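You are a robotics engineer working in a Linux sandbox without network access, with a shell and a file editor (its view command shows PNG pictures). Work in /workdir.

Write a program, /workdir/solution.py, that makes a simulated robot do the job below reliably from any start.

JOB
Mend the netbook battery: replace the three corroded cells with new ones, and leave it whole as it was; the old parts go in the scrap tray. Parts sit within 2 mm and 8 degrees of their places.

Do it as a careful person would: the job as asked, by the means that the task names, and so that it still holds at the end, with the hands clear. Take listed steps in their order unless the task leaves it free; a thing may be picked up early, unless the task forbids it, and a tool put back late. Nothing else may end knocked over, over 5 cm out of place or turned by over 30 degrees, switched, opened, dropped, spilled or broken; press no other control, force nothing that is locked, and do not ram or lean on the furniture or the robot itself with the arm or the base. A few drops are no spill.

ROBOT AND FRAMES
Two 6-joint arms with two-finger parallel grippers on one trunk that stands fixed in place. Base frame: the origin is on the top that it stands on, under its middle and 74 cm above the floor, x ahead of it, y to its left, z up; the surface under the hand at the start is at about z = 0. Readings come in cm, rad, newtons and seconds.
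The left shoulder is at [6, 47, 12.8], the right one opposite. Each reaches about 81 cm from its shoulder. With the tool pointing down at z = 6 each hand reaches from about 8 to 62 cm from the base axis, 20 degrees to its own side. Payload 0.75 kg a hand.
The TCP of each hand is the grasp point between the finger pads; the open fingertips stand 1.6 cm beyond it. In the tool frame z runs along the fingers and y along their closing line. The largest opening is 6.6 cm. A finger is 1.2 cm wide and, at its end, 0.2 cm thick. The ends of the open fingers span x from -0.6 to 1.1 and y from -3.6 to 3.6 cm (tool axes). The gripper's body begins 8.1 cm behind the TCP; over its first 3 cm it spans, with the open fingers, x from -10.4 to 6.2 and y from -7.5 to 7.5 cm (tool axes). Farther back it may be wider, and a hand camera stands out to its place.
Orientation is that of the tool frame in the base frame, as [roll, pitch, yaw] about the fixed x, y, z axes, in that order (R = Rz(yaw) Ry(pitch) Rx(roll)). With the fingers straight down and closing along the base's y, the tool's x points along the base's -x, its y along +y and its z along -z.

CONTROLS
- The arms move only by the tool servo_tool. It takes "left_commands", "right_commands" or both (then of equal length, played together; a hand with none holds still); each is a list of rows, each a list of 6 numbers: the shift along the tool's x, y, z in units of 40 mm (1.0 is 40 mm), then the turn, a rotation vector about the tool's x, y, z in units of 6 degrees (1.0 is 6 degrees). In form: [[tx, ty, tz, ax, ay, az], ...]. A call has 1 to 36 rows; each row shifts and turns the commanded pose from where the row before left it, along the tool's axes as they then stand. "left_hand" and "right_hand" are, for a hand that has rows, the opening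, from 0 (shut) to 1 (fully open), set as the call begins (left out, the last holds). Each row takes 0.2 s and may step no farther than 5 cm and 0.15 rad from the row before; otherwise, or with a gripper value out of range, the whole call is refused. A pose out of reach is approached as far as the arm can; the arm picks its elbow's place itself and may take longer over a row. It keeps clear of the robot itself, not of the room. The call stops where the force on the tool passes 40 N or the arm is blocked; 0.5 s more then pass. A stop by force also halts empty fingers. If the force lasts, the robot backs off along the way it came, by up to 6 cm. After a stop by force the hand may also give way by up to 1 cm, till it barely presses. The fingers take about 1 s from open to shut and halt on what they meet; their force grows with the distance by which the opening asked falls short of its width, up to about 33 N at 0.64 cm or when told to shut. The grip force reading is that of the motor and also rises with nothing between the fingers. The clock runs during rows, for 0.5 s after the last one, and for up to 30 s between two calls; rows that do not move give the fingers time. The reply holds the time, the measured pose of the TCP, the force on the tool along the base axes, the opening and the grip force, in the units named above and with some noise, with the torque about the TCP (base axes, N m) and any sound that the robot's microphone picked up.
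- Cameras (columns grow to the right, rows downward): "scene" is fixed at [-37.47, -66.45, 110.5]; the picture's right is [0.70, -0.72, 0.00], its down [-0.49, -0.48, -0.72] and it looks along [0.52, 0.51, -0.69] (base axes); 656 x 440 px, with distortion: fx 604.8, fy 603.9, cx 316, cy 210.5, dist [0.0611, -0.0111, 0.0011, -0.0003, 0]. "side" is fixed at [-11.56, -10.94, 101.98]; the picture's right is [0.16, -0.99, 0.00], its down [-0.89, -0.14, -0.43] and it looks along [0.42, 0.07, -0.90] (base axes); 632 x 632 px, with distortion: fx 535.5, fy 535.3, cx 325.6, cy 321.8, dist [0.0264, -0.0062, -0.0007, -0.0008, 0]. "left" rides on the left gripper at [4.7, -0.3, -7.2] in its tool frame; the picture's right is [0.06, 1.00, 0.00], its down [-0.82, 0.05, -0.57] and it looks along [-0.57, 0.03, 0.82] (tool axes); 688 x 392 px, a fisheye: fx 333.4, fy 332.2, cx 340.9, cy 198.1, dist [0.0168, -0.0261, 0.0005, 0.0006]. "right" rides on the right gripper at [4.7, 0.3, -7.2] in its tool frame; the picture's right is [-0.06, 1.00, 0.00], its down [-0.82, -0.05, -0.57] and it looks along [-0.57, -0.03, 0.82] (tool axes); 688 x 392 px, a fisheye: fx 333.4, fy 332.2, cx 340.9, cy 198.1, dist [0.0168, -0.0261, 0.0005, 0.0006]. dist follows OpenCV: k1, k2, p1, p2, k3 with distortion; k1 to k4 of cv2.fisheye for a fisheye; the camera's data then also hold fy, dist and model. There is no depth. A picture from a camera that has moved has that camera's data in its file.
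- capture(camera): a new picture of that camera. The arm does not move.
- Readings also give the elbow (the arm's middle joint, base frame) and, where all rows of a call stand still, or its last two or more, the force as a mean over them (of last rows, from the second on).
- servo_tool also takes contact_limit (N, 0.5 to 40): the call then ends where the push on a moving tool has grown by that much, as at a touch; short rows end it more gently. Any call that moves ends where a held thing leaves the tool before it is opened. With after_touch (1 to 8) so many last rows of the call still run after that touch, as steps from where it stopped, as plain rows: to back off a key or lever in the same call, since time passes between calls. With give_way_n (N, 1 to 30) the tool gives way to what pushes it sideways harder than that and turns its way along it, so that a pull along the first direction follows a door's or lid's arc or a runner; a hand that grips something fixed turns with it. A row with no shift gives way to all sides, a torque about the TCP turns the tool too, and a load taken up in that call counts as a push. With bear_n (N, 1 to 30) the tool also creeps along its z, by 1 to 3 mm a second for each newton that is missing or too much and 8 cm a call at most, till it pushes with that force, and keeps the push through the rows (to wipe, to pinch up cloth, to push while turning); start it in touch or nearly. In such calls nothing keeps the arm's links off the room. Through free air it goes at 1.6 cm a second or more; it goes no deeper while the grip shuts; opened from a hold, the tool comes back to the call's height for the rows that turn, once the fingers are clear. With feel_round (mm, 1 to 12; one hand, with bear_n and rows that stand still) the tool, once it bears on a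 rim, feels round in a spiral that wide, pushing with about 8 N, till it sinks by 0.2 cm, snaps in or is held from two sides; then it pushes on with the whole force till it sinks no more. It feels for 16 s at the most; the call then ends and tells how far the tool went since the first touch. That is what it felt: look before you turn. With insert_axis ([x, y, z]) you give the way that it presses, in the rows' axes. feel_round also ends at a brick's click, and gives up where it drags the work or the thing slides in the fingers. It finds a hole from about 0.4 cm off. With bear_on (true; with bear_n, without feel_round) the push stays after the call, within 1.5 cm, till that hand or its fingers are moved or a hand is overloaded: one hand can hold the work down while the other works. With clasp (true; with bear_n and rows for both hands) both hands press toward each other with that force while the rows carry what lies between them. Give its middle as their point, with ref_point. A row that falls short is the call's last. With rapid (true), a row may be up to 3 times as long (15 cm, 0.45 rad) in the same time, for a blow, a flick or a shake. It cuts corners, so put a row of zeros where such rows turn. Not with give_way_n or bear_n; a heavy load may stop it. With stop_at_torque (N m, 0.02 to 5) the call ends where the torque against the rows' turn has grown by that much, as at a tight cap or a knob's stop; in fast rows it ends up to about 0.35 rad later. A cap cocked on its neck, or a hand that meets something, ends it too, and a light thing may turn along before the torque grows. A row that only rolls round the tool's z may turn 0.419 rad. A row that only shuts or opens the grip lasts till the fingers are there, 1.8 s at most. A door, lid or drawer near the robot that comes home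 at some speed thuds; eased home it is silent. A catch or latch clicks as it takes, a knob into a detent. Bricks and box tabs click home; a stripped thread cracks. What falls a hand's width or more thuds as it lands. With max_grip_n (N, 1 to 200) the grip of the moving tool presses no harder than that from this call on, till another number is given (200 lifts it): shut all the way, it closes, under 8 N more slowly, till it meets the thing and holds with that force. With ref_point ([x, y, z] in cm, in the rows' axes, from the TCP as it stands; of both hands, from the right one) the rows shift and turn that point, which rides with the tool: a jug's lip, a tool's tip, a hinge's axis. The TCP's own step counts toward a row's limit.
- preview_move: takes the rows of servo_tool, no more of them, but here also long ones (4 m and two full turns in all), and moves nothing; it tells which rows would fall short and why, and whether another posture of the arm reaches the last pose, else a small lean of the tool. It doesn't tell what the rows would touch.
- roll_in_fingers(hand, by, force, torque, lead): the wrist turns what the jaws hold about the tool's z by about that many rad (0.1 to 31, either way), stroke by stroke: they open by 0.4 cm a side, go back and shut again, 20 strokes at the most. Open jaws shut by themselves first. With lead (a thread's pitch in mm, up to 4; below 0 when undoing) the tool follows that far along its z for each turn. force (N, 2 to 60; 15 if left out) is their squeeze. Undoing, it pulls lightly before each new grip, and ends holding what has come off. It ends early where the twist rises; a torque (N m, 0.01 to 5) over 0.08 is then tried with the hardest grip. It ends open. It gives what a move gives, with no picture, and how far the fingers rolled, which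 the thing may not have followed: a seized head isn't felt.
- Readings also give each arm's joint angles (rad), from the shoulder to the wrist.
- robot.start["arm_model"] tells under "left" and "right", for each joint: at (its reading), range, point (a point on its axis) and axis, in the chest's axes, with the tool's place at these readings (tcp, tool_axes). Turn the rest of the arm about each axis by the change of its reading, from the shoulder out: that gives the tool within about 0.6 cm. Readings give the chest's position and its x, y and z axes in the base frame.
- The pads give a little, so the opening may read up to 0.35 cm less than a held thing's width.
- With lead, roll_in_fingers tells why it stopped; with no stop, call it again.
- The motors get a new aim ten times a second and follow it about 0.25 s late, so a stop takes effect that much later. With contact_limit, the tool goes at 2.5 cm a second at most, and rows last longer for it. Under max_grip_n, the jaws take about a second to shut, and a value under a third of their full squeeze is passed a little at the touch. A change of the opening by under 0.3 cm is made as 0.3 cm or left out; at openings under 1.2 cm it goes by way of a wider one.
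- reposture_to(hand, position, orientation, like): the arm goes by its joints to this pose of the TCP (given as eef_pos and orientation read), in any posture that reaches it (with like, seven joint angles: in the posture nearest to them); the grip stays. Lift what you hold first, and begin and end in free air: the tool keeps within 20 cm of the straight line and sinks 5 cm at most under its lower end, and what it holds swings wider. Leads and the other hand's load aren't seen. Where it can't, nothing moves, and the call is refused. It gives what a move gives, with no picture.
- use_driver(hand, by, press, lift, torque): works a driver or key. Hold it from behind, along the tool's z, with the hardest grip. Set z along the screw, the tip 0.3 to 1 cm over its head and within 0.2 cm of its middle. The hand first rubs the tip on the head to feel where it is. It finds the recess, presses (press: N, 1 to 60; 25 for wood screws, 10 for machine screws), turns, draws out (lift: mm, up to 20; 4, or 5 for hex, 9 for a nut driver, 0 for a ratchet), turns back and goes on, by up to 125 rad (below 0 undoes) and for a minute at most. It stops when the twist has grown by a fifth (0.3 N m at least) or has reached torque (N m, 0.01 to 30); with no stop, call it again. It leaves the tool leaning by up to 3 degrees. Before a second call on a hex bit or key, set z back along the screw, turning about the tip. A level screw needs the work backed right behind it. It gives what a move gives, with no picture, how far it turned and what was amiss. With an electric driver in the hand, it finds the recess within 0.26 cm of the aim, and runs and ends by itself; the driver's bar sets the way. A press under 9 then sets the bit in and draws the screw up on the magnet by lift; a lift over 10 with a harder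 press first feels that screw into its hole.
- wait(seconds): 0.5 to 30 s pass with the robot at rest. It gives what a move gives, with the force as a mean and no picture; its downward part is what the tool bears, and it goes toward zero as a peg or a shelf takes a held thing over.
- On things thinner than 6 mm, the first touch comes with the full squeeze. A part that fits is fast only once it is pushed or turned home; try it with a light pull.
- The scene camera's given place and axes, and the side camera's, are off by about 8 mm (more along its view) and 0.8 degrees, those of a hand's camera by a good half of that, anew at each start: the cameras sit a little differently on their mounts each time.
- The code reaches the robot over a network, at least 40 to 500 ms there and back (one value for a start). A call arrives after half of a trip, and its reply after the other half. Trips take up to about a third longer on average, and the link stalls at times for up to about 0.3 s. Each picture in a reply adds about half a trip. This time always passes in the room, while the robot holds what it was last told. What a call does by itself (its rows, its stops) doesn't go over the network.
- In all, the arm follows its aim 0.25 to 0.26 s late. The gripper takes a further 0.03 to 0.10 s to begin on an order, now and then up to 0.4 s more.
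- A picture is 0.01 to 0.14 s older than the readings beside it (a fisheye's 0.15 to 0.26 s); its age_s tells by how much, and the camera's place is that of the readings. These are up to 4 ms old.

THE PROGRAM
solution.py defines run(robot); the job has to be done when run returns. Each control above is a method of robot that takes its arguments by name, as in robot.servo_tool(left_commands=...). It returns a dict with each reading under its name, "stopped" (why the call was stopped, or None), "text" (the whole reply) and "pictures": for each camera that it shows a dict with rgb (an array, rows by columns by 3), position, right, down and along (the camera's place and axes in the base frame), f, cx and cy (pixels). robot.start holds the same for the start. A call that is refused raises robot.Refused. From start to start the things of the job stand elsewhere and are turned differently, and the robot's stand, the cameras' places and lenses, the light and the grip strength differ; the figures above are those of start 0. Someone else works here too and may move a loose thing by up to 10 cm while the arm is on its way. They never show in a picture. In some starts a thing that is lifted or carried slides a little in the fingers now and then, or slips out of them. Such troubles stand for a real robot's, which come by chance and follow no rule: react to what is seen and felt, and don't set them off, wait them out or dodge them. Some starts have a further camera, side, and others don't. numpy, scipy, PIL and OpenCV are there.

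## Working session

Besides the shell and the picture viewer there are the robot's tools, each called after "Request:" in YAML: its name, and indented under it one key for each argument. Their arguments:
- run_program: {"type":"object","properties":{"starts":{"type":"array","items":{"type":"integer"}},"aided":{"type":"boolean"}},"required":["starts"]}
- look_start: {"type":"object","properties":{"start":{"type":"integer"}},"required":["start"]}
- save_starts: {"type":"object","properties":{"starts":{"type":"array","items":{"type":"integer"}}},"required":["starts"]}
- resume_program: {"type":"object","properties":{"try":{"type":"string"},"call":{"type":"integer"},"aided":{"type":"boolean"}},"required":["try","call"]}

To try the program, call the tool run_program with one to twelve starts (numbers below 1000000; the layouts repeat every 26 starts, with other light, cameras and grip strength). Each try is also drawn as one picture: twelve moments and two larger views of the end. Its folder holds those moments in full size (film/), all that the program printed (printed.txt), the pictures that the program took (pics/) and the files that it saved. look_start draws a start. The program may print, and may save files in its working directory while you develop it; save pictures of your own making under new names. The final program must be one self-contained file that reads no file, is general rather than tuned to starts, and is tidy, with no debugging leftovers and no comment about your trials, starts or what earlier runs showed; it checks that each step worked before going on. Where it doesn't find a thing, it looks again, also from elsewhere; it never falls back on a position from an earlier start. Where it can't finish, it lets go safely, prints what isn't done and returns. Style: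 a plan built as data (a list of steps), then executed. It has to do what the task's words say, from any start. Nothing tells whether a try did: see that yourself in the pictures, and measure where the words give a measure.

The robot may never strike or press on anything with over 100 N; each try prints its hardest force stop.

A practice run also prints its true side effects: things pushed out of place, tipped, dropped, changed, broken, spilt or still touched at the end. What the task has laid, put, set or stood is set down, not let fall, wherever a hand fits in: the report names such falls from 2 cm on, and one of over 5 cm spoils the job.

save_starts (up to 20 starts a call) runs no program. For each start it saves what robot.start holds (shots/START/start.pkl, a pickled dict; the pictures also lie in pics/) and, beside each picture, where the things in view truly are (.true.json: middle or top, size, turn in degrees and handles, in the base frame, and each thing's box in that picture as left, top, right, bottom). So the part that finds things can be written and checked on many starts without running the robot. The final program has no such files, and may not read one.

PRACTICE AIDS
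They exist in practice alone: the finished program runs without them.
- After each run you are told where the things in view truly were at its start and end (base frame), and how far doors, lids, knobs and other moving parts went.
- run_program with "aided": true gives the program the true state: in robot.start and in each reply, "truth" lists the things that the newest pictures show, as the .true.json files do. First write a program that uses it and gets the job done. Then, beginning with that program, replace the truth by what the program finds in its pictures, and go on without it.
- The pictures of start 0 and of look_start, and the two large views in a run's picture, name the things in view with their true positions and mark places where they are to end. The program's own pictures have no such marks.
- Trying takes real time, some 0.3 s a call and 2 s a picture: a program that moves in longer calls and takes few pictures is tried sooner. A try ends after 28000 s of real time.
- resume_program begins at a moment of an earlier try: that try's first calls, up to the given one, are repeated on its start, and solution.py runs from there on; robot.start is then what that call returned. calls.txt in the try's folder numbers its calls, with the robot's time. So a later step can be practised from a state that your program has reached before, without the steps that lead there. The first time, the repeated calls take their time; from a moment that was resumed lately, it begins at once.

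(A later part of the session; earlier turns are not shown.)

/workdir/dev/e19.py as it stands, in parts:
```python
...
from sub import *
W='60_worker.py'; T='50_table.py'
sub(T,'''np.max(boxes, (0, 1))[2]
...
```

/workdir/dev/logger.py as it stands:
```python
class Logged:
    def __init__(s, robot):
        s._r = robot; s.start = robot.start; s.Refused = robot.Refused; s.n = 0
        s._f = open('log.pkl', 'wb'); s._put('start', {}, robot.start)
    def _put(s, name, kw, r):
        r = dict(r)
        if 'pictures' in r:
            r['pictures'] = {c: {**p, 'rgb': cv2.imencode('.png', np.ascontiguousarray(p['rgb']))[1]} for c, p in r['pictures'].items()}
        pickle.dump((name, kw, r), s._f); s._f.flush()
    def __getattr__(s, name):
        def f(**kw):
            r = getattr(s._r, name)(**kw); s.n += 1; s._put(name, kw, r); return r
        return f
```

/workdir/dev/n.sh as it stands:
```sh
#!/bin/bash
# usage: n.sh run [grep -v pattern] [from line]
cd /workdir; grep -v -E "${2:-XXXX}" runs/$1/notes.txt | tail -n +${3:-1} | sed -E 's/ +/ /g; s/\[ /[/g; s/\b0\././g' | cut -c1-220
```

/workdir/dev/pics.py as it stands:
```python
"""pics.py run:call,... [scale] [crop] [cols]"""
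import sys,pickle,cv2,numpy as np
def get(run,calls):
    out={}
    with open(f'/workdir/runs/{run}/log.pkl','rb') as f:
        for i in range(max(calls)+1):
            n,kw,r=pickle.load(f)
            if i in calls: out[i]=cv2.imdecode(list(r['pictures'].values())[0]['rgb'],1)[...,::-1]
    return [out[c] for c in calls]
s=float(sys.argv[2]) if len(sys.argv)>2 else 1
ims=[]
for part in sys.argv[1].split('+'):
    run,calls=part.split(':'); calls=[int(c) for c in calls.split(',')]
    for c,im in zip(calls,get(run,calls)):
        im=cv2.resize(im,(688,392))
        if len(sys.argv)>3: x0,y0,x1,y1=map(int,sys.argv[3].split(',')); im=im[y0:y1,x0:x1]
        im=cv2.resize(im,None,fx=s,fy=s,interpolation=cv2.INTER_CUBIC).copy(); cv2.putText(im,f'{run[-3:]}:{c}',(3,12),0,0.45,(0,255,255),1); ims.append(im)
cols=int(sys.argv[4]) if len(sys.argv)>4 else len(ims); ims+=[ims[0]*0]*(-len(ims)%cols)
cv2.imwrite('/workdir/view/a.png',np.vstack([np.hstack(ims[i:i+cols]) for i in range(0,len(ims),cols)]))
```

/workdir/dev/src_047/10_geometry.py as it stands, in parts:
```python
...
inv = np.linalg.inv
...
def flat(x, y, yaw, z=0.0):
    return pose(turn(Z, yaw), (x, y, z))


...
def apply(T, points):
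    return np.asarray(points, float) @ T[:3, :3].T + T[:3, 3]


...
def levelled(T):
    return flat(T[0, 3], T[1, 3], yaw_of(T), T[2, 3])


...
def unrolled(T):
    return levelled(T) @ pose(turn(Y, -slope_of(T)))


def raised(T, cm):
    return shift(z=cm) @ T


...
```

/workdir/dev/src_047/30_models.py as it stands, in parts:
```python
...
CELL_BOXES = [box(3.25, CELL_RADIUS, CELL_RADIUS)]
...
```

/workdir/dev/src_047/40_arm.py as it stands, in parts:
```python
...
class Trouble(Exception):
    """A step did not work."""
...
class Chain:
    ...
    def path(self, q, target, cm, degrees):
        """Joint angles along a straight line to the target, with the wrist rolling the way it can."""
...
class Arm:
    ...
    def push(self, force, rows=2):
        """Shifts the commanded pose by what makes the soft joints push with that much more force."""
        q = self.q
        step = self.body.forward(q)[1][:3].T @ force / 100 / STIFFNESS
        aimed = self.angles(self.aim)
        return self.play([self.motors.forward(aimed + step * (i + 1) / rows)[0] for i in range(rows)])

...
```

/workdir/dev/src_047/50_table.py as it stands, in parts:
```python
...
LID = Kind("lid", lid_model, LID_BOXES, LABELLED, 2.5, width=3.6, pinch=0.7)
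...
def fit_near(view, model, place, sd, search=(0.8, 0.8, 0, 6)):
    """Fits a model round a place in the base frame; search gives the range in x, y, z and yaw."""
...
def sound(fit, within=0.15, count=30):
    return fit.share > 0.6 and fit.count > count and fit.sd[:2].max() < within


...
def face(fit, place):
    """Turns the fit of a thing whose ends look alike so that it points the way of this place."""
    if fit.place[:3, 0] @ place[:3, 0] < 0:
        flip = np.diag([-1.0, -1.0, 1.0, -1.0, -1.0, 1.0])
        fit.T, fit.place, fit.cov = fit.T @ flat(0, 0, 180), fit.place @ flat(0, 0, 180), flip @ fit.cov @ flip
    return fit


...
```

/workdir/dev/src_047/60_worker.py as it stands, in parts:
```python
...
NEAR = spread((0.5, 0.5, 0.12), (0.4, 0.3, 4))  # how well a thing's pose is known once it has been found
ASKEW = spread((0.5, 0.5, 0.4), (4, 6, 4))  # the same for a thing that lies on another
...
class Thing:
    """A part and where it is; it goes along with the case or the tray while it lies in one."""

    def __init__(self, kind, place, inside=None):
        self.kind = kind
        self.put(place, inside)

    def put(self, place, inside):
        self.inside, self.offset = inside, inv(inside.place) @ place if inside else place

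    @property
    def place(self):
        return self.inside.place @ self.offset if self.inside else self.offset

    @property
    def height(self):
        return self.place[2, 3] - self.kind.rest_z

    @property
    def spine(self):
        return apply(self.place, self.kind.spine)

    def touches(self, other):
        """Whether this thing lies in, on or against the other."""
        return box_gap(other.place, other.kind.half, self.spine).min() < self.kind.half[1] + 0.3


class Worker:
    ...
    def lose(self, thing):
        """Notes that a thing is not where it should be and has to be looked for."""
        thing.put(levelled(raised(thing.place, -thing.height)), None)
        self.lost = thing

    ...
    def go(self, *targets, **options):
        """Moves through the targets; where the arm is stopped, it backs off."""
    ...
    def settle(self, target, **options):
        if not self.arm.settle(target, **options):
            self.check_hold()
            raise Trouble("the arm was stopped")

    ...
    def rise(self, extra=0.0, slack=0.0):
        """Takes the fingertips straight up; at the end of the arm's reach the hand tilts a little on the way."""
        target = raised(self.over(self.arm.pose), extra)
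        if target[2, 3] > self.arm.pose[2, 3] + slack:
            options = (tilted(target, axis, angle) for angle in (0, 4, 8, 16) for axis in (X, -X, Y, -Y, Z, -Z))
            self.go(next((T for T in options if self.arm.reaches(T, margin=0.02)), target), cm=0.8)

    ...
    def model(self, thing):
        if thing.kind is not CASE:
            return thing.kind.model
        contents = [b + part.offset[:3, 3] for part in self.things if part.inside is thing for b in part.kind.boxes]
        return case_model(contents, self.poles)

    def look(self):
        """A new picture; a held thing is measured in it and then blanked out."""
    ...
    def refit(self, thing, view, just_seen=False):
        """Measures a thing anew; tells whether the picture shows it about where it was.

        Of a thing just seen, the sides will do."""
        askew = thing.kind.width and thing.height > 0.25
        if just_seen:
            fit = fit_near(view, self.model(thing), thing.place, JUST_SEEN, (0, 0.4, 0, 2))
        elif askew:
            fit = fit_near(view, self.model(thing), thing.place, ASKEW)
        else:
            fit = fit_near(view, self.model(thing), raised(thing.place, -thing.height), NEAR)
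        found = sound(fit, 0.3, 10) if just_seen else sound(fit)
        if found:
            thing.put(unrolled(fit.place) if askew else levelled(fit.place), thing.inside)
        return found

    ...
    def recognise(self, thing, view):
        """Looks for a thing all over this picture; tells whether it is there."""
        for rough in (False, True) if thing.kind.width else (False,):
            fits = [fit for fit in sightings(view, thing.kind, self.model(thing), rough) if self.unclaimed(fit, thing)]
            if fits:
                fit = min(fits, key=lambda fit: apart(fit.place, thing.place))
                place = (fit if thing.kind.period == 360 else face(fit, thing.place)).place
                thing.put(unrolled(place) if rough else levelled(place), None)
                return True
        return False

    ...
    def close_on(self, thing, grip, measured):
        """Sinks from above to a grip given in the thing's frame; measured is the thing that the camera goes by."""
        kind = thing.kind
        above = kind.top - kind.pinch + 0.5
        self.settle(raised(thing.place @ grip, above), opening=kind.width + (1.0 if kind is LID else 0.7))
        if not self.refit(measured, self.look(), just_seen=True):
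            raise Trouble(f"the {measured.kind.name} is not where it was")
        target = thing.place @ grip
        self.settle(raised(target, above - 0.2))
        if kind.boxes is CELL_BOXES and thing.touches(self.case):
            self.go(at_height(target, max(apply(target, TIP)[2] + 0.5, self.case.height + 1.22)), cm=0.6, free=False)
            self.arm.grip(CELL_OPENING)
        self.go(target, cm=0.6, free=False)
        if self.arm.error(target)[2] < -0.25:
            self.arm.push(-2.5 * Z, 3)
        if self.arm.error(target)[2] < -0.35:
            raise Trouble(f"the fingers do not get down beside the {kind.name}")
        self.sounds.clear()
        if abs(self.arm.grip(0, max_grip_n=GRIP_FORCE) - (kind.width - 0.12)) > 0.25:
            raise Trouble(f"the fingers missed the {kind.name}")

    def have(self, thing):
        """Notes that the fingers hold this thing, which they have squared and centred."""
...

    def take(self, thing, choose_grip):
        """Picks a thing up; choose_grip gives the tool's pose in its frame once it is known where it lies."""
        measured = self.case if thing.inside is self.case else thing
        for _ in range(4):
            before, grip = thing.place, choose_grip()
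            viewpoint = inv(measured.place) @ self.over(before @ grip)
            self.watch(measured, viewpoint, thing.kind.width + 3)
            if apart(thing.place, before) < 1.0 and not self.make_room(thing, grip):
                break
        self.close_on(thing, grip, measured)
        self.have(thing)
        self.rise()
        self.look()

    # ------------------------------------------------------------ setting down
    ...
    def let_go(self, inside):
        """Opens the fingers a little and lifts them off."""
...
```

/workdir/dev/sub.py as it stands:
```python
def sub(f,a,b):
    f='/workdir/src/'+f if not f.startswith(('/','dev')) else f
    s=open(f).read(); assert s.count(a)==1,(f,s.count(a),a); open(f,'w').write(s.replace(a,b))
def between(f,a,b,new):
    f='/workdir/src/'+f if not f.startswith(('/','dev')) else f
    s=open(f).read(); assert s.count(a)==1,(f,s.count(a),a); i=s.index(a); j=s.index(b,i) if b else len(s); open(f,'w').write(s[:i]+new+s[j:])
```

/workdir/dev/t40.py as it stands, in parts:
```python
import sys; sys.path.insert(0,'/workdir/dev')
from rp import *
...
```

```bash
cd /workdir; python3 dev/pics.py 048_start204:152,156,164+048_start222:241,243,252 1.6 230,0,470,392 6 2>&1 | tail -3; dev/n.sh 048_start204 | sed -n '/^\[142\]/,/^\[174\]/p' | cut -c1-170; dev/n.sh 048_start222 | sed -n '/^\[22[5-9]\]/,/^\[256\]/p' | cut -c1-170
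```

```text
[142] DROP corroded cell (30.09 16.99 5.99 y-87.4 p3.3)
[144] TROUBLE the corroded cell slipped out of the fingers ['scrap:1610', 'rise:1149', '_faulty_go:1892', 'check_hold:1078']
[144] RECOVER
[145] grip (.37,) .39
[148] refit scrap tray OK (24.12 -7.57 -.16 y66.4 p0.0) sh 1.00 iv 1.00 n 160 sd [.01 .01 .03] d [.01 .02 -.16 -. .01 .04]
[148] unseen -.04
[150] recognise corroded cell True (30.23 16.87 1.99 y-88.9 p-8.7)
[150] STEP put corroded cell 2 in the scrap tray t 256
[152] refit corroded cell OK (30.24 16.90 2.08 y-88.8 p-7.3) sh .96 iv 1.00 n 100 sd [.01 .01 .07] d [-.04 .01 .09 -. -1.32 .06]
[155] settle l z 3.49 [-.1 .05 -.08 -.25]
[156] refit corroded cell OK (30.23 16.91 2.09 y-88.7 p-7.3) sh .97 iv 1.00 n 103 sd [.01 .01 .04] d [-.01 -.01 .01 . .01 .09]
[158] settle l z 3.30 [-.01 -.1 .06 .1 ]
[160] grip (2.05,) 2.05
[162] grip (0,) 1.68
[164] hold corroded cell w 1.68 sh .97 iv .71 n 73 sd [.01 .01 .05] d [.09 -.03 -.13 -. -.87 .12]
[167] hold corroded cell w 1.68 sh 1.00 iv .71 n 74 sd [.01 .01 .05] d [-. .01 .02 -. -.13 -.11]
[167] refit scrap tray OK (24.07 -7.55 -.13 y66.5 p0.0) sh .62 iv .59 n 77 sd [.02 .01 .03] d [-. .05 -.13 -.11 -.04 .02]
[171] settle l z 3.03 [-.13 .18 -.34 -.53]
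[173] hold corroded cell w 1.68 sh .92 iv .72 n 72 sd [.01 .02 .06] d [.03 . -.19 -. -2.11 -.2 ]
[174] lower False (27.28 -8.95 1.18 y-113.5 p0.0) [.63 .58 2.33 3.99]
[226] grip (0,) 1.68
[228] hold new cell w 1.68 sh .89 iv .75 n 74 sd [.02 .01 .03] d [-.03 . .14 . -1.55 -.17]
[230] hold new cell w 1.68 sh .89 iv .74 n 73 sd [.02 .01 .04] d [. .01 .01 -. .11 -.09]
[230] refit case OK (34.21 16.24 -.01 y-92.5 p0.0) sh .99 iv .43 n 127 sd [.02 .01 .04] d [. .02 -.01 -. .04 -.01]
[231] DROP new cell (34.03 9.55 5.02 y-92.4 p0.6)
[233] TROUBLE the new cell slipped out of the fingers ['fit_cell:1672', 'seat:1380', 'travel:1136', '_faulty_go:1892', 'check_hold:1078']
[233] RECOVER
[234] grip (.37,) .39
[237] recognise new cell True (34.04 9.20 1.92 y-95.0 p-7.3)
[237] STEP lay new cell 1 in, red end to plus t 402
[239] refit case OK (34.18 16.15 .00 y-92.4 p0.0) sh .77 iv .90 n 217 sd [.02 .01 .04] d [.09 -.02 . .02 -.03 .04]
[241] refit new cell OK (34.05 9.26 1.82 y-95.2 p-11.0) sh .96 iv .90 n 93 sd [.02 .01 .08] d [-.05 .01 -.11 -. 3.71 -.21]
[242] settle l z 3.23 [-.1 -.02 .04 -.26]
[243] refit new cell OK (34.06 9.26 1.85 y-95.2 p-11.1) sh 1.00 iv 1.00 n 104 sd [.02 .01 .03] d [-.01 .01 .02 -. .06 -. ]
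[246] settle l z 3.05 [.04 .17 .01 .12]
[248] grip (2.05,) 2.1
[250] grip (0,) 1.68
[252] hold new cell w 1.68 sh 1.00 iv .76 n 79 sd [.02 .01 .05] d [-.06 . -.13 . 2.8 .23]
[254] hold new cell w 1.68 sh 1.00 iv .76 n 79 sd [.01 .01 .03] d [.04 . .07 -. 1.5 -.18]
[254] refit case FAIL (34.18 16.15 .00 y-92.4 p0.0) sh .08 iv .56 n 15 sd [.22 .04 .11] d [.02 -1.05 -.02 . -.02 7.69]
[256] hold new cell w 1.68 sh .97 iv .75 n 77 sd [.01 .01 .03] d [. . .01 . -.07 -.08]
```

View /workdir/view/a.png

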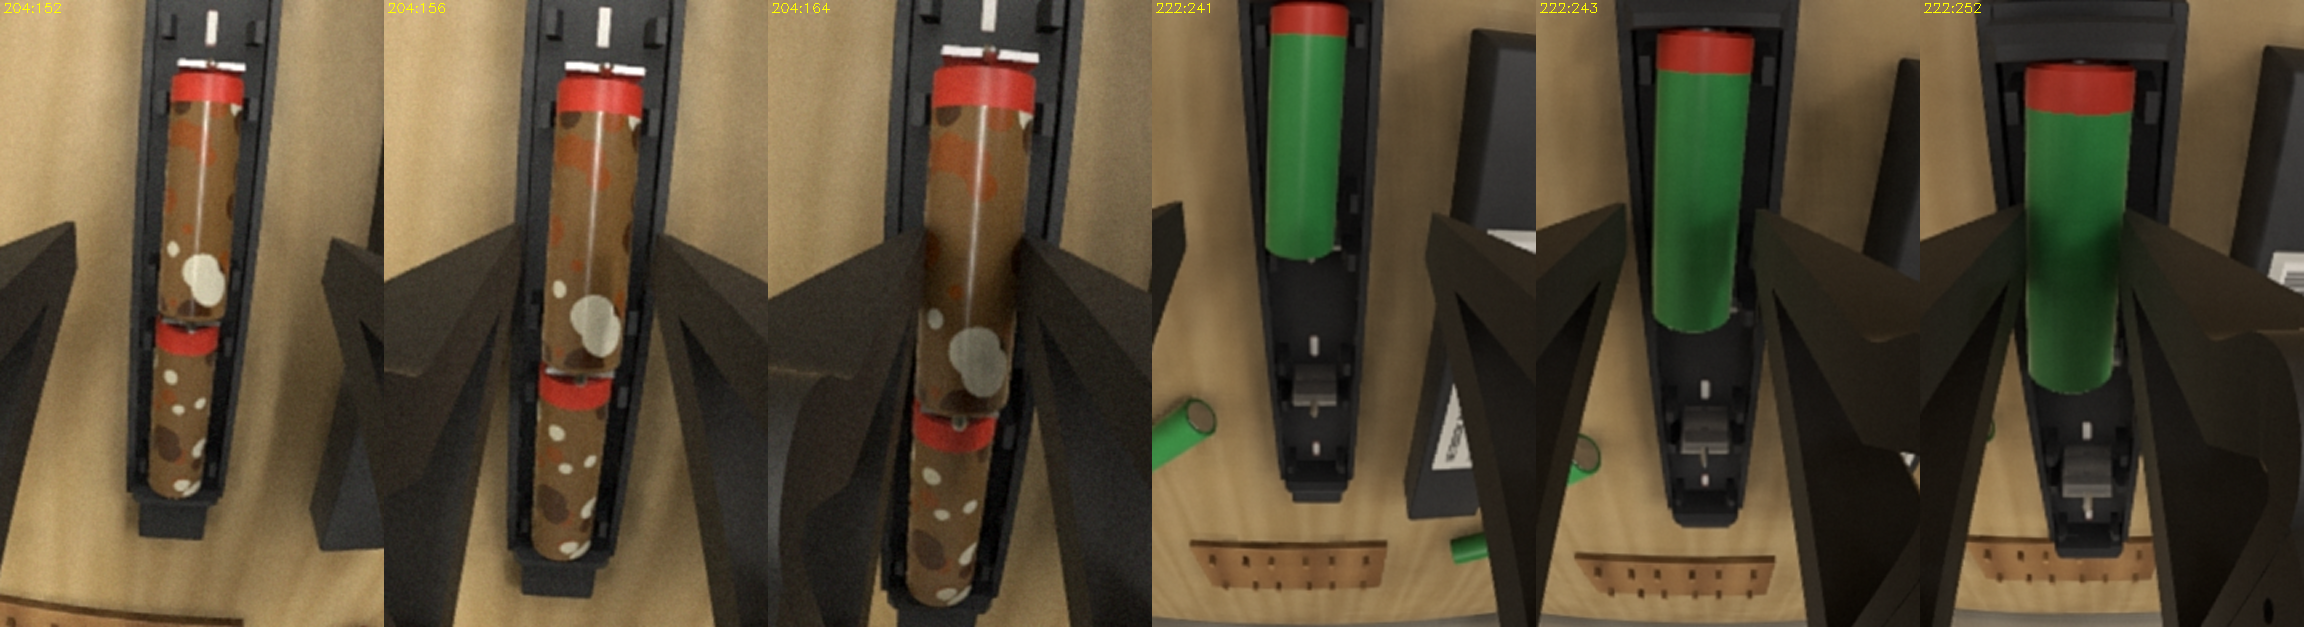

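```bash
cd /workdir; dev/n.sh 048_start226 | grep -n "" | sed -n '/DROP board/,$p' | head -24 | cut -c1-170; python3 dev/rp.py 048_start207 64,66,72,74 1.0 100,0,588,392 4
```

```text
48:[95] DROP board (18.90 10.97 3.78 y-90.3 p-.7)
49:[97] TROUBLE the board slipped out of the fingers ['lift_board_out:1559', 'park:1359', 'travel:1136', '_faulty_go:1892', 'check_hold:1078']
50:[97] RECOVER
51:[98] grip (.37,) .4
52:[101] recognise board False (18.90 10.96 .00 y-90.3 p0.0)
53:[103] recognise board False (18.90 10.96 .00 y-90.3 p0.0)
54:[105] recognise board False (18.90 10.96 .00 y-90.3 p0.0)
55:[107] recognise board False (18.90 10.96 .00 y-90.3 p0.0)
56:[109] recognise board False (18.90 10.96 .00 y-90.3 p0.0)
57:[111] recognise board False (18.90 10.96 .00 y-90.3 p0.0)
58:[113] recognise board False (18.90 10.96 .00 y-90.3 p0.0)
59:[115] recognise board False (18.90 10.96 .00 y-90.3 p0.0)
60:[117] recognise board False (18.90 10.96 .00 y-90.3 p0.0)
61:[119] recognise board False (18.90 10.96 .00 y-90.3 p0.0)
62:[121] recognise board False (18.90 10.96 .00 y-90.3 p0.0)
63:[121] TROUBLE the board is not to be found ['recover:1750', 'find:1238']
64:[121] RECOVER
65:[123] recognise board False (18.90 10.96 .00 y-90.3 p0.0)
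66:[125] recognise board False (18.90 10.96 .00 y-90.3 p0.0)
67:[127] recognise board False (18.90 10.96 .00 y-90.3 p0.0)
68:[129] recognise board False (18.90 10.96 .00 y-90.3 p0.0)
69:[131] recognise board False (18.90 10.96 .00 y-90.3 p0.0)
70:[133] recognise board False (18.90 10.96 .00 y-90.3 p0.0)
71:[135] recognise board False (18.90 10.96 .00 y-90.3 p0.0)
take the lid off: the lid slipped out of the fingers
log ends
```

View /workdir/view/a.png

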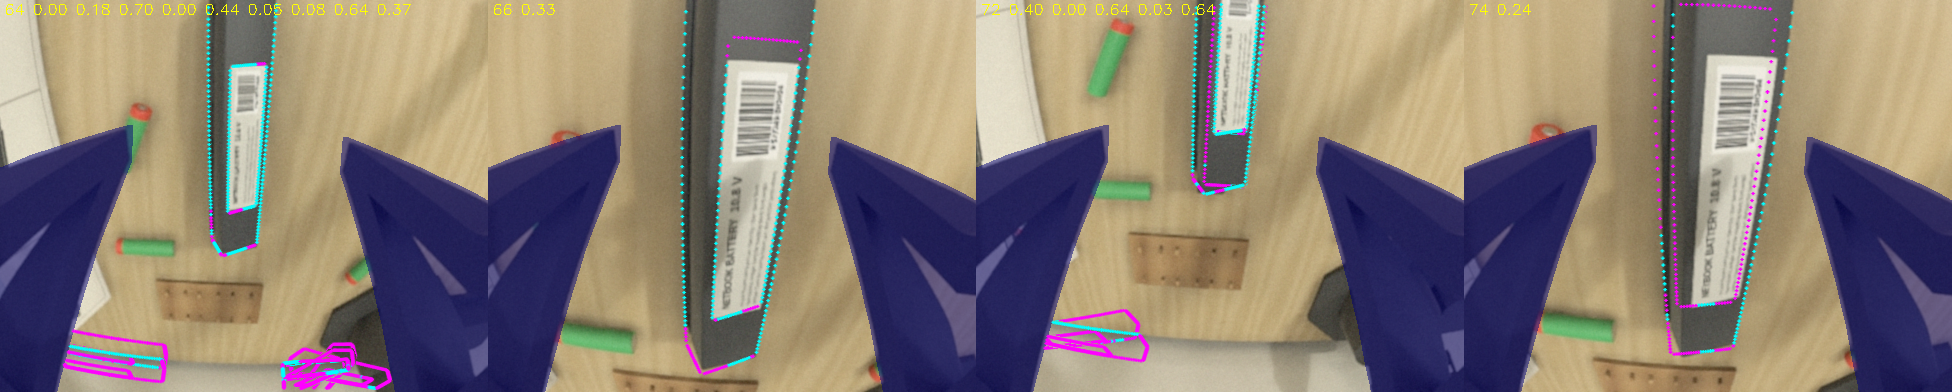

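```bash
cd /workdir; python3 dev/pics.py 048_start226:101,103,105 1.0 100,0,588,392 3; grep -n -i -A14 "true\|end" runs/048_start207/printed.txt | head -5; ls runs/048_start207; sed -n 1,287p src/20_vision.py
```

```text
calls.txt
film
film.png
log.pkl
notes.txt
pics
printed.txt
solution.py
# ---------------------------------------------------------------- pictures

WOOD = np.array([165.0, 140.0, 92.0])
# Each kind of edge: colour weights that read higher inside than outside, and the least step.
# A spotted thing's edge is any change of colour.
EDGE_KINDS = {
    "dark": ((-1.0, 0.0, 0.55), 14),
    "finger": ((-1.0, -0.3, 0.3), 25),
    "white": ((0.2, 0.3, 0.5), 25),
    "green": ((-1.0, 1.0, 0.0), 12),
    "red": ((1.0, -1.0, 0.0), 25),
    "gold": ((1.0, 0.3, -0.6), 25),
    "spotted": ((0.0, 0.0, 0.0), 15),
}


class View:
    """A picture with its lens model; T is the camera's stated pose in the base frame."""

    def __init__(self, picture):
        self.raw = np.asarray(picture["rgb"], np.float32)
        self.rgb = self.raw
        self.size = np.array(self.raw.shape[1::-1])
        self.f = np.array([picture["f"], picture.get("fy", picture["f"])])
        self.c = np.array([picture["cx"], picture["cy"]])
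        self.k = np.r_[picture.get("dist", []), np.zeros(5)][:5]
        self.fisheye = picture.get("model") == "fisheye"
        axes = np.c_[picture["right"], picture["down"], picture["along"]]
        self.T = pose(Rotation.from_matrix(axes).as_matrix(), picture["position"])
        self.hidden = np.zeros(self.raw.shape[:2], bool)

    def balance(self, gain=np.ones(3)):
        """Gives the table top its usual colour; keeps the gain given where too little of it shows."""
        v, u = np.mgrid[2:self.size[1]:8, 2:self.size[0]:8]
        uv = np.stack([u, v], -1)
        downward = self.rays(uv) @ self.T[2, :3] < -0.6
        px = self.raw[v, u][downward & self.sees(uv)]
        r, g, b = px.T + 1
        wood = (r > 60) & (g / r > 0.62) & (g / r < 1.04) & (b / g < 0.84) & (b / g > 0.36)
        if wood.sum() > 150:
            gain = WOOD / np.median(px[wood], axis=0)
        self.rgb = (self.raw * gain).astype(np.float32)
        return gain

    def _bend(self, m):
        k = self.k
        r2 = (m * m).sum(-1, keepdims=True)
        if self.fisheye:
            return m * (1 + r2 * (k[0] + r2 * (k[1] + r2 * (k[2] + r2 * k[3]))))
        skew = 2 * m.prod(-1, keepdims=True) * k[[2, 3]] + (r2 + 2 * m * m) * k[[3, 2]]
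        return m * (1 + r2 * (k[0] + r2 * (k[1] + r2 * k[4]))) + skew

    def project(self, P):
        """Pixels of points given in the camera's frame."""
        if self.fisheye:
            r = norm(P[..., :2], axis=-1, keepdims=True) + 1e-9
            m = P[..., :2] / r * np.minimum(np.arctan2(r, P[..., 2:]), 1.6)
        else:
            m = np.clip(P[..., :2] / np.maximum(P[..., 2:], 1e-3), -1.3, 1.3)
        return self._bend(m) * self.f + self.c

    def rays(self, uv):
        target = (np.asarray(uv, float) - self.c) / self.f
        m = target.copy()
        for _ in range(8):
            m += target - self._bend(m)
        if self.fisheye:
            angle = norm(m, axis=-1, keepdims=True) + 1e-9
            return np.concatenate([m / angle * np.sin(angle), np.cos(angle)], -1)
        return unit(np.concatenate([m, np.ones_like(m[..., :1])], -1))

    def sees(self, uv, margin=3):
        """Which pixels lie in the picture and are not behind the fingers."""
        inside = ((uv > margin) & (uv < self.size - 1 - margin)).all(-1)
        if self.fisheye:
            inside &= norm((uv - self.c) / self.f, axis=-1) < 1.0
        ij = np.clip(np.rint(uv).astype(int), 0, self.size - 1)
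        return inside & ~self.hidden[ij[..., 1], ij[..., 0]]

    def without(self, T, boxes):
        """This view with a thing at T (in the camera's frame) blanked out."""
        mask = self.hidden.astype(np.uint8)
        for lo, hi in boxes:
            cuts = np.linspace(lo[0], hi[0], int(hi[0] - lo[0]) + 2)
            for ends in zip(cuts, cuts[1:]):
                corners = [(x, y, z) for x in ends for y in (lo[1], hi[1]) for z in (lo[2], hi[2])]
                hull = cv2.convexHull(np.rint(self.project(apply(T, corners))).astype(np.int32))
                cv2.fillConvexPoly(mask, hull, 1)
                cv2.polylines(mask, [hull], True, 1, 5)
        view = copy.copy(self)
        view.hidden = mask > 0
        return view

    def sample(self, uv):
        flat_uv = uv.reshape(-1, uv.shape[-2], 2).astype(np.float32)
        colours = cv2.remap(self.rgb, flat_uv[..., 0], flat_uv[..., 1], cv2.INTER_LINEAR,
                            borderMode=cv2.BORDER_REPLICATE)
        return colours.reshape(uv.shape[:-1] + (3,))


class Edges:
    """Points on a thing's edges, each with its tangent, its inward direction and its kind."""

    def __init__(self, P=(), along=(), inward=(), kind=()):
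        self.P, self.along, self.inward = (np.reshape(a, (-1, 3)).astype(float) for a in (P, along, inward))
        self.kind = np.broadcast_to(np.asarray(kind, "U8"), len(self.P))

    def __add__(self, other):
        return Edges(*(np.concatenate([getattr(self, a), getattr(other, a)])
                       for a in ("P", "along", "inward", "kind")))

    def __getitem__(self, keep):
        return Edges(self.P[keep], self.along[keep], self.inward[keep], self.kind[keep])

    def __len__(self):
        return len(self.P)


def line(a, b, inward, kind, step=0.3, trim=0.12):
    a, b = np.array(a, float), np.array(b, float)
    length = norm(b - a)
    n = max(1, int(round(length / step)))
    trim = min(trim / length, 0.4)
    t = trim + (1 - 2 * trim) * (np.arange(n) + 0.5) / n
    return Edges(a + t[:, None] * (b - a), np.tile((b - a) / length, (n, 1)), np.tile(inward, (n, 1)), kind)


def rectangle(x0, x1, y0, y1, z, kind, step=0.3, end_step=0.15):
    return (line((x0, y0, z), (x1, y0, z), Y, kind, step) + line((x0, y1, z), (x1, y1, z), -Y, kind, step)
            + line((x0, y0, z), (x0, y1, z), X, kind, end_step)
            + line((x1, y0, z), (x1, y1, z), -X, kind, end_step))


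def arc(centre, u, v, radius, kind, count=16, inward=None, angles=(0, 360)):
    a = np.radians(angles[0] + (angles[1] - angles[0]) * (np.arange(count) + 0.5) / count)[:, None]
    out = np.cos(a) * u + np.sin(a) * v
    inward = -out if inward is None else np.tile(inward, (count, 1))
    return Edges(centre + radius * out, np.cos(a) * v - np.sin(a) * u, inward, kind)


def box(x, y, z):
    """A box from three ranges; a single number stands for plus and minus that much."""
    return np.array([(-r, r) if np.isscalar(r) else sorted(r) for r in (x, y, z)], float).T


def box_entry(eye, points, boxes):
    """Where the sight line to each point first enters a box, as a share of the way there."""
    first = np.full(len(points), np.inf)
    d = points - eye
    d = np.where(np.abs(d) < 1e-9, 1e-9, d)
    for lo, hi in boxes:
        a, b = (lo - eye) / d, (hi - eye) / d
        near, far = np.minimum(a, b).max(1), np.maximum(a, b).min(1)
        first = np.where((near < far) & (far > 0), np.minimum(first, near), first)
    return first


def outline(boxes, eye, kind, others=(), step=0.4, end_step=0.15):
    """The edges of these boxes that stand out against the background, seen from eye."""
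    edges = Edges()
    for lo, hi in boxes:
        for axis in range(3):
            i, j = (axis + 1) % 3, (axis + 2) % 3
            for si, sj in ((0, 0), (0, 1), (1, 0), (1, 1)):
                a = lo.copy()
                a[i], a[j] = (lo, hi)[si][i], (lo, hi)[sj][j]
                ni, nj = np.eye(3)[i] * (2 * si - 1), np.eye(3)[j] * (2 * sj - 1)
                if (ni @ (eye - a) > 0) != (nj @ (eye - a) > 0):
                    b = a.copy()
                    b[axis] = hi[axis]
                    edges += line(a, b, -(ni + nj), kind, end_step if axis else step)
    sight = edges.P - eye
    out = unit(np.cross(edges.along, sight))
    out *= -np.sign((out * edges.inward).sum(1, keepdims=True))
    edges.inward = -out
    clear = np.ones(len(edges), bool)
    for gap in (0.001, 0.012):
        beside = edges.P + out * gap * norm(sight, axis=1, keepdims=True)
        clear &= np.isinf(box_entry(eye, beside, list(boxes) + list(others)))
    return edges[clear]


def unhidden(edges, eye, boxes, margin=0.1):
    """The edge points that these boxes do not cover."""
    keep = np.ones(len(edges), bool)
    for side in (-margin, 0, margin):
        keep &= box_entry(eye, edges.P + side * unit(edges.inward), boxes) > 0.997
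    return edges[keep]


def edge_profiles(view, T, edges, reach):
    """How strongly the picture shows each edge at every pixel along its normal."""
    P = apply(T, edges.P)
    uv = view.project(P)
    tangent = unit(view.project(P + 0.01 * edges.along @ T[:3, :3].T) - uv)
    normal = tangent[:, ::-1] * (1, -1)
    inward = view.project(P + 0.01 * edges.inward @ T[:3, :3].T) - uv
    normal *= np.where((normal * inward).sum(1, keepdims=True) > 0, -1, 1)
    steps = np.arange(-reach - 3, reach + 4)
    track = uv[:, None] + steps[None, :, None] * normal[:, None]
    colours = sum(view.sample(track + side * tangent[:, None]) for side in (-1.2, 0, 1.2)) / 3
    weights = np.array([EDGE_KINDS[k][0] for k in edges.kind])
    least = np.array([EDGE_KINDS[k][1] for k in edges.kind])[:, None]
    slope = colours[:, 2:-4] - colours[:, 4:-2] + 0.5 * (colours[:, 1:-5] - colours[:, 5:-1])
    step = colours[:, :-6] - colours[:, 6:]
    slope, step = (np.where(edges.kind[:, None] == "spotted", norm(change, axis=-1),
                            np.einsum("nsc,nc->ns", change, weights)) for change in (slope, step))
    dark = np.isin(edges.kind, ("dark", "finger"))[:, None]
    grey = np.abs(colours[:, :-6, 0] - colours[:, :-6, 2])
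    fitting = np.where(dark, np.clip((42 - grey) / 18, 0, 1) * np.clip((150 - colours[:, :-6, 1]) / 30, 0, 1), 1)
    strength = np.clip(slope / least, 0, None) * (step > least) * fitting * view.sees(track[:, 3:-3])
    return uv, normal, slope, strength


def pixel_jacobian(view, T, edges, uv, normal):
    """Pixels that each edge point moves along its normal for a twist in the thing's frame."""
    moves = [np.broadcast_to(e, edges.P.shape) for e in np.eye(3)] + [np.cross(e, edges.P) for e in np.eye(3)]
    return np.stack([((view.project(apply(T, edges.P + 1e-4 * m)) - uv) * normal).sum(1) / 1e-4
                     for m in moves], 1)


class Fit:
    """A thing's pose in the camera's frame with its covariance.

    in_view is the share of its edges that could be seen, share how many of those were found."""

    def __init__(self, T, in_view=0.0, share=0.0, count=0, cov=np.eye(6)):
        self.T, self.in_view, self.share, self.count, self.cov = T, in_view, share, count, cov
        self.sd = np.sqrt(np.diag(cov))


def visible_edges(view, T, model):
    edges = model(inv(T)[:3, 3])
    return edges[view.sees(view.project(apply(T, edges.P)))]


def search_pose(view, T, model, ranges):
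    """The best pose on a grid of twists round T; ranges gives (half range, step) by twist index."""
    edges = visible_edges(view, T, model)
    if len(edges) < 8:
        return T
    grids = np.meshgrid(*[np.arange(-round(r / s), round(r / s) + 1) * s for r, s in ranges.values()])
    twists = np.zeros((grids[0].size, 6))
    twists[:, list(ranges)] = np.stack([g.ravel() for g in grids], 1)
    uv, normal, _, _ = edge_profiles(view, T, edges, 0)
    moved = twists @ pixel_jacobian(view, T, edges, uv, normal).T
    reach = int(min(np.abs(moved).max(), 90)) + 1
    strength = np.minimum(edge_profiles(view, T, edges, reach)[3], 2.5).astype(np.float32)
    strength = cv2.GaussianBlur(cv2.dilate(strength, np.ones((1, 3))), (9, 1), 2)
    index = np.clip(np.rint(moved).astype(int) + reach, 0, 2 * reach)
    score = strength[np.arange(len(edges)), index].sum(1)
    return T @ from_twist(twists[score.argmax()])


def find_edges(view, T, edges, reach):
    """The offset in pixels of the likeliest picture edge from each model edge."""
    uv, normal, slope, strength = edge_profiles(view, T, edges, reach + 1)
    offsets = np.arange(-reach, reach + 1)
    peak = (slope[:, 1:-1] >= slope[:, :-2]) & (slope[:, 1:-1] >= slope[:, 2:])
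    score = np.sqrt(strength[:, 1:-1]) * peak * np.exp(-0.5 * (offsets / (0.8 * reach)) ** 2)
    rows, best = np.arange(len(edges)), score.argmax(1)
    a, b, c = (slope[rows, best + i] for i in range(3))
    offset = offsets[best] + np.clip(0.5 * (a - c) / np.minimum(a - 2 * b + c, -1e-6), -0.5, 0.5)
    return uv, normal, offset, score[rows, best] > 0.3


def fit_pose(view, prior, model, sd, start=None, reaches=(12, 8, 5, 3, 3)):
    """Refines a pose on the picture's edges; sd says how far it may stray from the prior."""
    T = prior if start is None else start
    for reach in reaches:
        edges = visible_edges(view, T, model)
        if len(edges) < 8:
            return Fit(T)
        uv, normal, offset, found = find_edges(view, T, edges, reach)
        J = pixel_jacobian(view, T, edges, uv, normal)
        strayed, step = to_twist(inv(prior) @ T), np.zeros(6)
        for scale in np.geomspace(reach, max(0.5, reach / 6), 5):
            w = found / (1 + ((offset - J @ step) / scale) ** 2) ** 2 / 1.5
            H = J.T @ (J * w[:, None]) + np.diag(sd ** -2.0)
            step = np.linalg.solve(H, J.T @ (w * offset) - strayed / sd ** 2)
        T = T @ from_twist(step)
    good = found & (np.abs(offset - J @ step) < np.clip(0.09 * view.f[0] / norm(apply(T, edges.P), axis=1), 1.2, 2.5))
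    lengthwise = np.abs(edges.along[:, 0]) > 0.7
    share = min([good.mean()] + [good[group].mean() for group in (lengthwise, ~lengthwise) if group.sum() > 8])
    return Fit(T, len(edges) / len(model(inv(T)[:3, 3])), share, int(good.sum()), inv(H))
```

View /workdir/view/a.png

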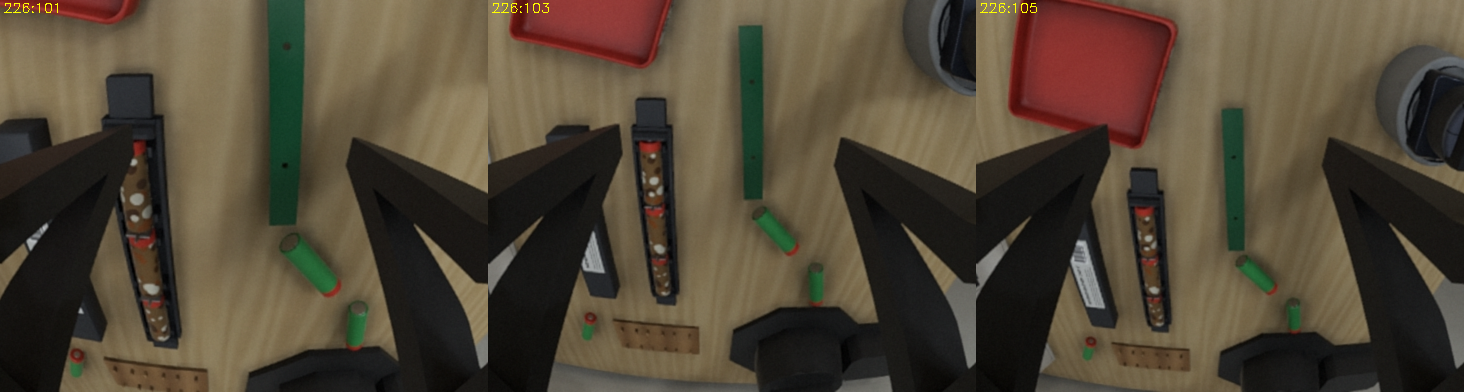

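```bash
cd /workdir; for d in runs/0[2-4]*; do r=${d#runs/}; case $r in 030*|031*|048*|045*|046*|047*) continue;; esac; if grep -q "_faulty_go" $d/solution.py; then continue; fi; grep -H "slipped" $d/printed.txt | sed 's/runs\///; s/\/printed.txt//' ; done | cut -c1-140
```

```text
033_start140:lay new cell 1 in, red end to plus: the new cell slipped out of the fingers
033_start147:put corroded cell 2 in the scrap tray: the corroded cell slipped out of the
033_start147:lay new cell 1 in, red end to plus: the new cell slipped out of the fingers
033_start147:lay new cell 2 in, red end to plus: the new cell slipped out of the fingers
035_start148:put the lid on: the lid slipped out of the fingers
035_start151:put corroded cell 1 in the scrap tray: the corroded cell slipped out of the
035_start155:put corroded cell 3 in the scrap tray: the corroded cell slipped out of the
035_start155:lay new cell 2 in, red end to plus: the new cell slipped out of the fingers
038_start165:put corroded cell 2 in the scrap tray: the corroded cell slipped out of the
038_start167:take the lid off: the lid slipped out of the fingers
038_start167:put corroded cell 3 in the scrap tray: the corroded cell slipped out of the
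039_start170:lay new cell 3 in, red end to plus: the new cell slipped out of the fingers
039_start181:put corroded cell 3 in the scrap tray: the corroded cell slipped out of the
040_start189:lay new cell 2 in, red end to plus: the new cell slipped out of the fingers
040_start192:put corroded cell 3 in the scrap tray: the corroded cell slipped out of the
040_start192:put corroded cell 3 in the scrap tray: the corroded cell slipped out of the
041_start195:put the board back: the board slipped out of the fingers
042_start213:lay new cell 3 in, red end to plus: the new cell slipped out of the fingers
043_start226:put corroded cell 3 in the scrap tray: the corroded cell slipped out of the fingers
044_start226:lay new cell 2 in, red end to plus: the new cell slipped out of the fingers
```

```bash
cd /workdir; cat > dev/ed.py <<'EOF'
import sys; sys.path.insert(0,'/workdir/dev')
from sub import *
W='60_worker.py'
sub(W,'''    @property
    def place(self):
        return self.inside.place''','''    def seen_at(self, place, askew, inside):
        """Notes a measured pose: it is level unless the thing lies askew, and a cell's roll does not count."""
        if not askew:
            place = levelled(place)
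        self.put(unrolled(place) if self.kind.boxes is CELL_BOXES else place, inside)

    @property
    def place(self):
        return self.inside.place''')
sub(W,'''            fit = fit_near(view, self.model(thing), raised(thing.place, -thing.height), NEAR)''',
'''            fit = fit_near(view, self.model(thing), levelled(raised(thing.place, -thing.height)), NEAR)''')
sub(W,'''            thing.put(unrolled(fit.place) if askew else levelled(fit.place), thing.inside)''',
'''            thing.seen_at(fit.place, askew, thing.inside)''')
sub(W,'''                place = (fit if thing.kind.period == 360 else face(fit, thing.place)).place
                thing.put(unrolled(place) if rough else levelled(place), None)
''','''                thing.seen_at((fit if thing.kind.period == 360 else face(fit, thing.place)).place, rough, None)
''')
sub(W,'''        self.settle(raised(thing.place @ grip, above), opening=kind.width + (1.0 if kind is LID else 0.7))''',
'''        self.settle(thing.place @ raised(grip, above), opening=kind.width + (1.0 if kind is LID else 0.7))''')
sub(W,'''        self.settle(raised(target, above - 0.2))''','''        self.settle(thing.place @ raised(grip, above - 0.2))''')
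sub(W,'''        self.have(thing)
        self.rise()
        self.look()
''','''        self.have(thing)
        self.lift()
''')
sub(W,'''    def take(self, thing, choose_grip):''','''    def lift(self):
        """Lifts the held thing. A cell that is wedged in the case and brings it along is first pressed down flat."""
        thing, case, start = self.held, self.case, self.arm.pose
        may_stick, case_on_thing = thing.kind.boxes is CELL_BOXES and thing.touches(case), inv(thing.place) @ case.place
        for force in (15, 25, 0):
            self.rise()
            view = self.look()
            fit = may_stick and fit_near(view, self.model(case), thing.place @ case_on_thing, ASKEW)
            if not (fit and sound(fit, 0.3) and apply(fit.place, case.kind.spine)[:, 2].min() > 1.0):
                return
            self.go(start, cm=0.4, free=False)
            self.arm.push(-force * Z, 6)
        self.lose(self.let_go(None))
        raise Trouble(f"the {thing.kind.name} sticks in the case")

    def take(self, thing, choose_grip):''')
EOF
python3 dev/ed.py; cat dev/spy.py | head -70
```

```text
import pickle, traceback, time
np.set_printoptions(precision=2, suppress=True, linewidth=200)
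def deg(v): return np.r_[v[:3], np.degrees(v[3:])]
_notes = None; _rob = None; _job = None
def note(*a):
    print(f'[{_rob.n}]', *a, file=_notes); _notes.flush()
def _p(T): return '(%.2f %.2f %.2f y%.1f p%.1f)' % (*T[:3, 3], yaw_of(T), np.degrees(np.arcsin(np.clip(T[2, 0], -1, 1))))
def _f(f): return 'sh %.2f iv %.2f n %d sd %s' % (f.share, f.in_view, f.count, f.sd[:3])
def _wrap(cls, name, after):
    old = getattr(cls, name)
    def new(self, *a, **k):
        r = old(self, *a, **k); after(self, r, *a, **k); return r
    setattr(cls, name, new)
FITS = []
_fit_pose = fit_pose
def fit_pose(view, prior, model, sd, start=None, **k):
    f = _fit_pose(view, prior, model, sd, start, **k); f.prior = prior; FITS.append((_rob.n if _rob else -1, view, model, f))
    if isinstance(_rob, Logged): del FITS[:-12]
    elif _rob is not None: FITS[:] = [x for x in FITS if x[0] in _rob.keep or x[0] > _rob.n - 6]
    return f
def _last():
    f = FITS[-1][3]; return _f(f) + ' d ' + str(deg(to_twist(inv(f.prior) @ f.T)))
_wrap(Worker, 'refit', lambda s, r, thing, *a, **k: note('  refit', thing.kind.name, 'OK' if r else 'FAIL', _p(thing.place), _last()))
_look = Worker.look
def look(s):
    try: return _look(s)
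    finally:
        if s.held and FITS and FITS[-1][0] == _rob.n: note('  hold', s.held.kind.name, 'w %.2f' % s.arm.opening, _last())
Worker.look = look
_wrap(Arm, 'settle', lambda s, r, target, *a, **k: note('   settle', s.side[0], 'z %.2f' % apply(target, TIP)[2], deg(s.error(target))[[0, 1, 2, 5]]))
_wrap(Arm, 'push', lambda s, r, force, *a: note('   push', s.side[0], force[2], 'tip', apply(s.pose, TIP), s.reading('contact_force'), ' '.join(s.sounds), r))
_wrap(Arm, 'grip', lambda s, r, *a, **k: note('   grip', a, r))
_wrap(Arm, 'calibrate', lambda s, r, pairs, *a: note('  calibrate', s.side, len(pairs), _p(r[0]), 'chi %.2f' % r[1]))
_wrap(Arm, 'fit_camera', lambda s, r, V: note('  camera', s.side, np.array([f[3].share for f in FITS[-len(V):]]), deg(to_twist(inv(s.stated_mount) @ s.mount))))
_wrap(Arm, 'play', lambda s, r, *a, **k: r or note('   STOP', s.side, s.readings['stopped'], [l for l in s.readings['text'].splitlines() if 'reach' in l]))
_wrap(Worker, 'lower', lambda s, r, goal, *a: note('  lower', r, _p(goal), misplacement(s.held.place, goal)))
_wrap(Worker, 'recognise', lambda s, r, thing, v: note('  recognise', thing.kind.name, r, _p(thing.place)))
_wrap(Job, 'check_seated', lambda s, r, thing, seat, *a: note('  seated', misplacement(FITS[-1][1].T @ FITS[-1][3].T, s.case.place @ seat), _f(FITS[-1][3])))
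_wrap(Job, 'survey', lambda s, r: note('  things', [(t.kind.name, _p(t.place)) for t in [s.tray] + s.new]))
_wrap(Job, 'unseen_in_tray', lambda s, r: note('  unseen %.2f' % r))
_lu = {}
def _after_lu(s, r, target, point):
    _lu['t'] = (target, point); note('   lineup', deg(s.error(target, point)))
_wrap(Arm, 'line_up', _after_lu)
_wrap(Arm, 'sink', lambda s, r, z: note('   sink dz %.2f' % (s.pose[2, 3] - z), deg(s.error(*_lu['t'])), s.reading('contact_force')))
_rec = Job.recover
def _recover(s):
    note('RECOVER')
    try: _rec(s)
    except Trouble as t:
        note('TROUBLE', t, [f'{f.name}:{f.lineno}' for f in traceback.extract_tb(t.__traceback__)][1:]); raise
Job.recover = _recover
_attempt = attempt
def attempt(job, title, action, *a):
    global _job
    _job = job
    def act(job, *a):
        note('STEP', title, 't %.0f' % job.arm.readings['clock'])
        try: action(job, *a)
        except Trouble as t:
            note('TROUBLE', t, [f'{f.name}:{f.lineno}' for f in traceback.extract_tb(t.__traceback__)][1:]); raise
    return _attempt(job, title, act, *a)
_run = run
def run(robot, log=True):
    global _notes, _rob
    _rob = Logged(robot) if log else robot
    _notes = open('notes.txt' if log else '/tmp/notes.txt', 'w')
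    _run(_rob)
_print = print
def print(*a, **k):
```

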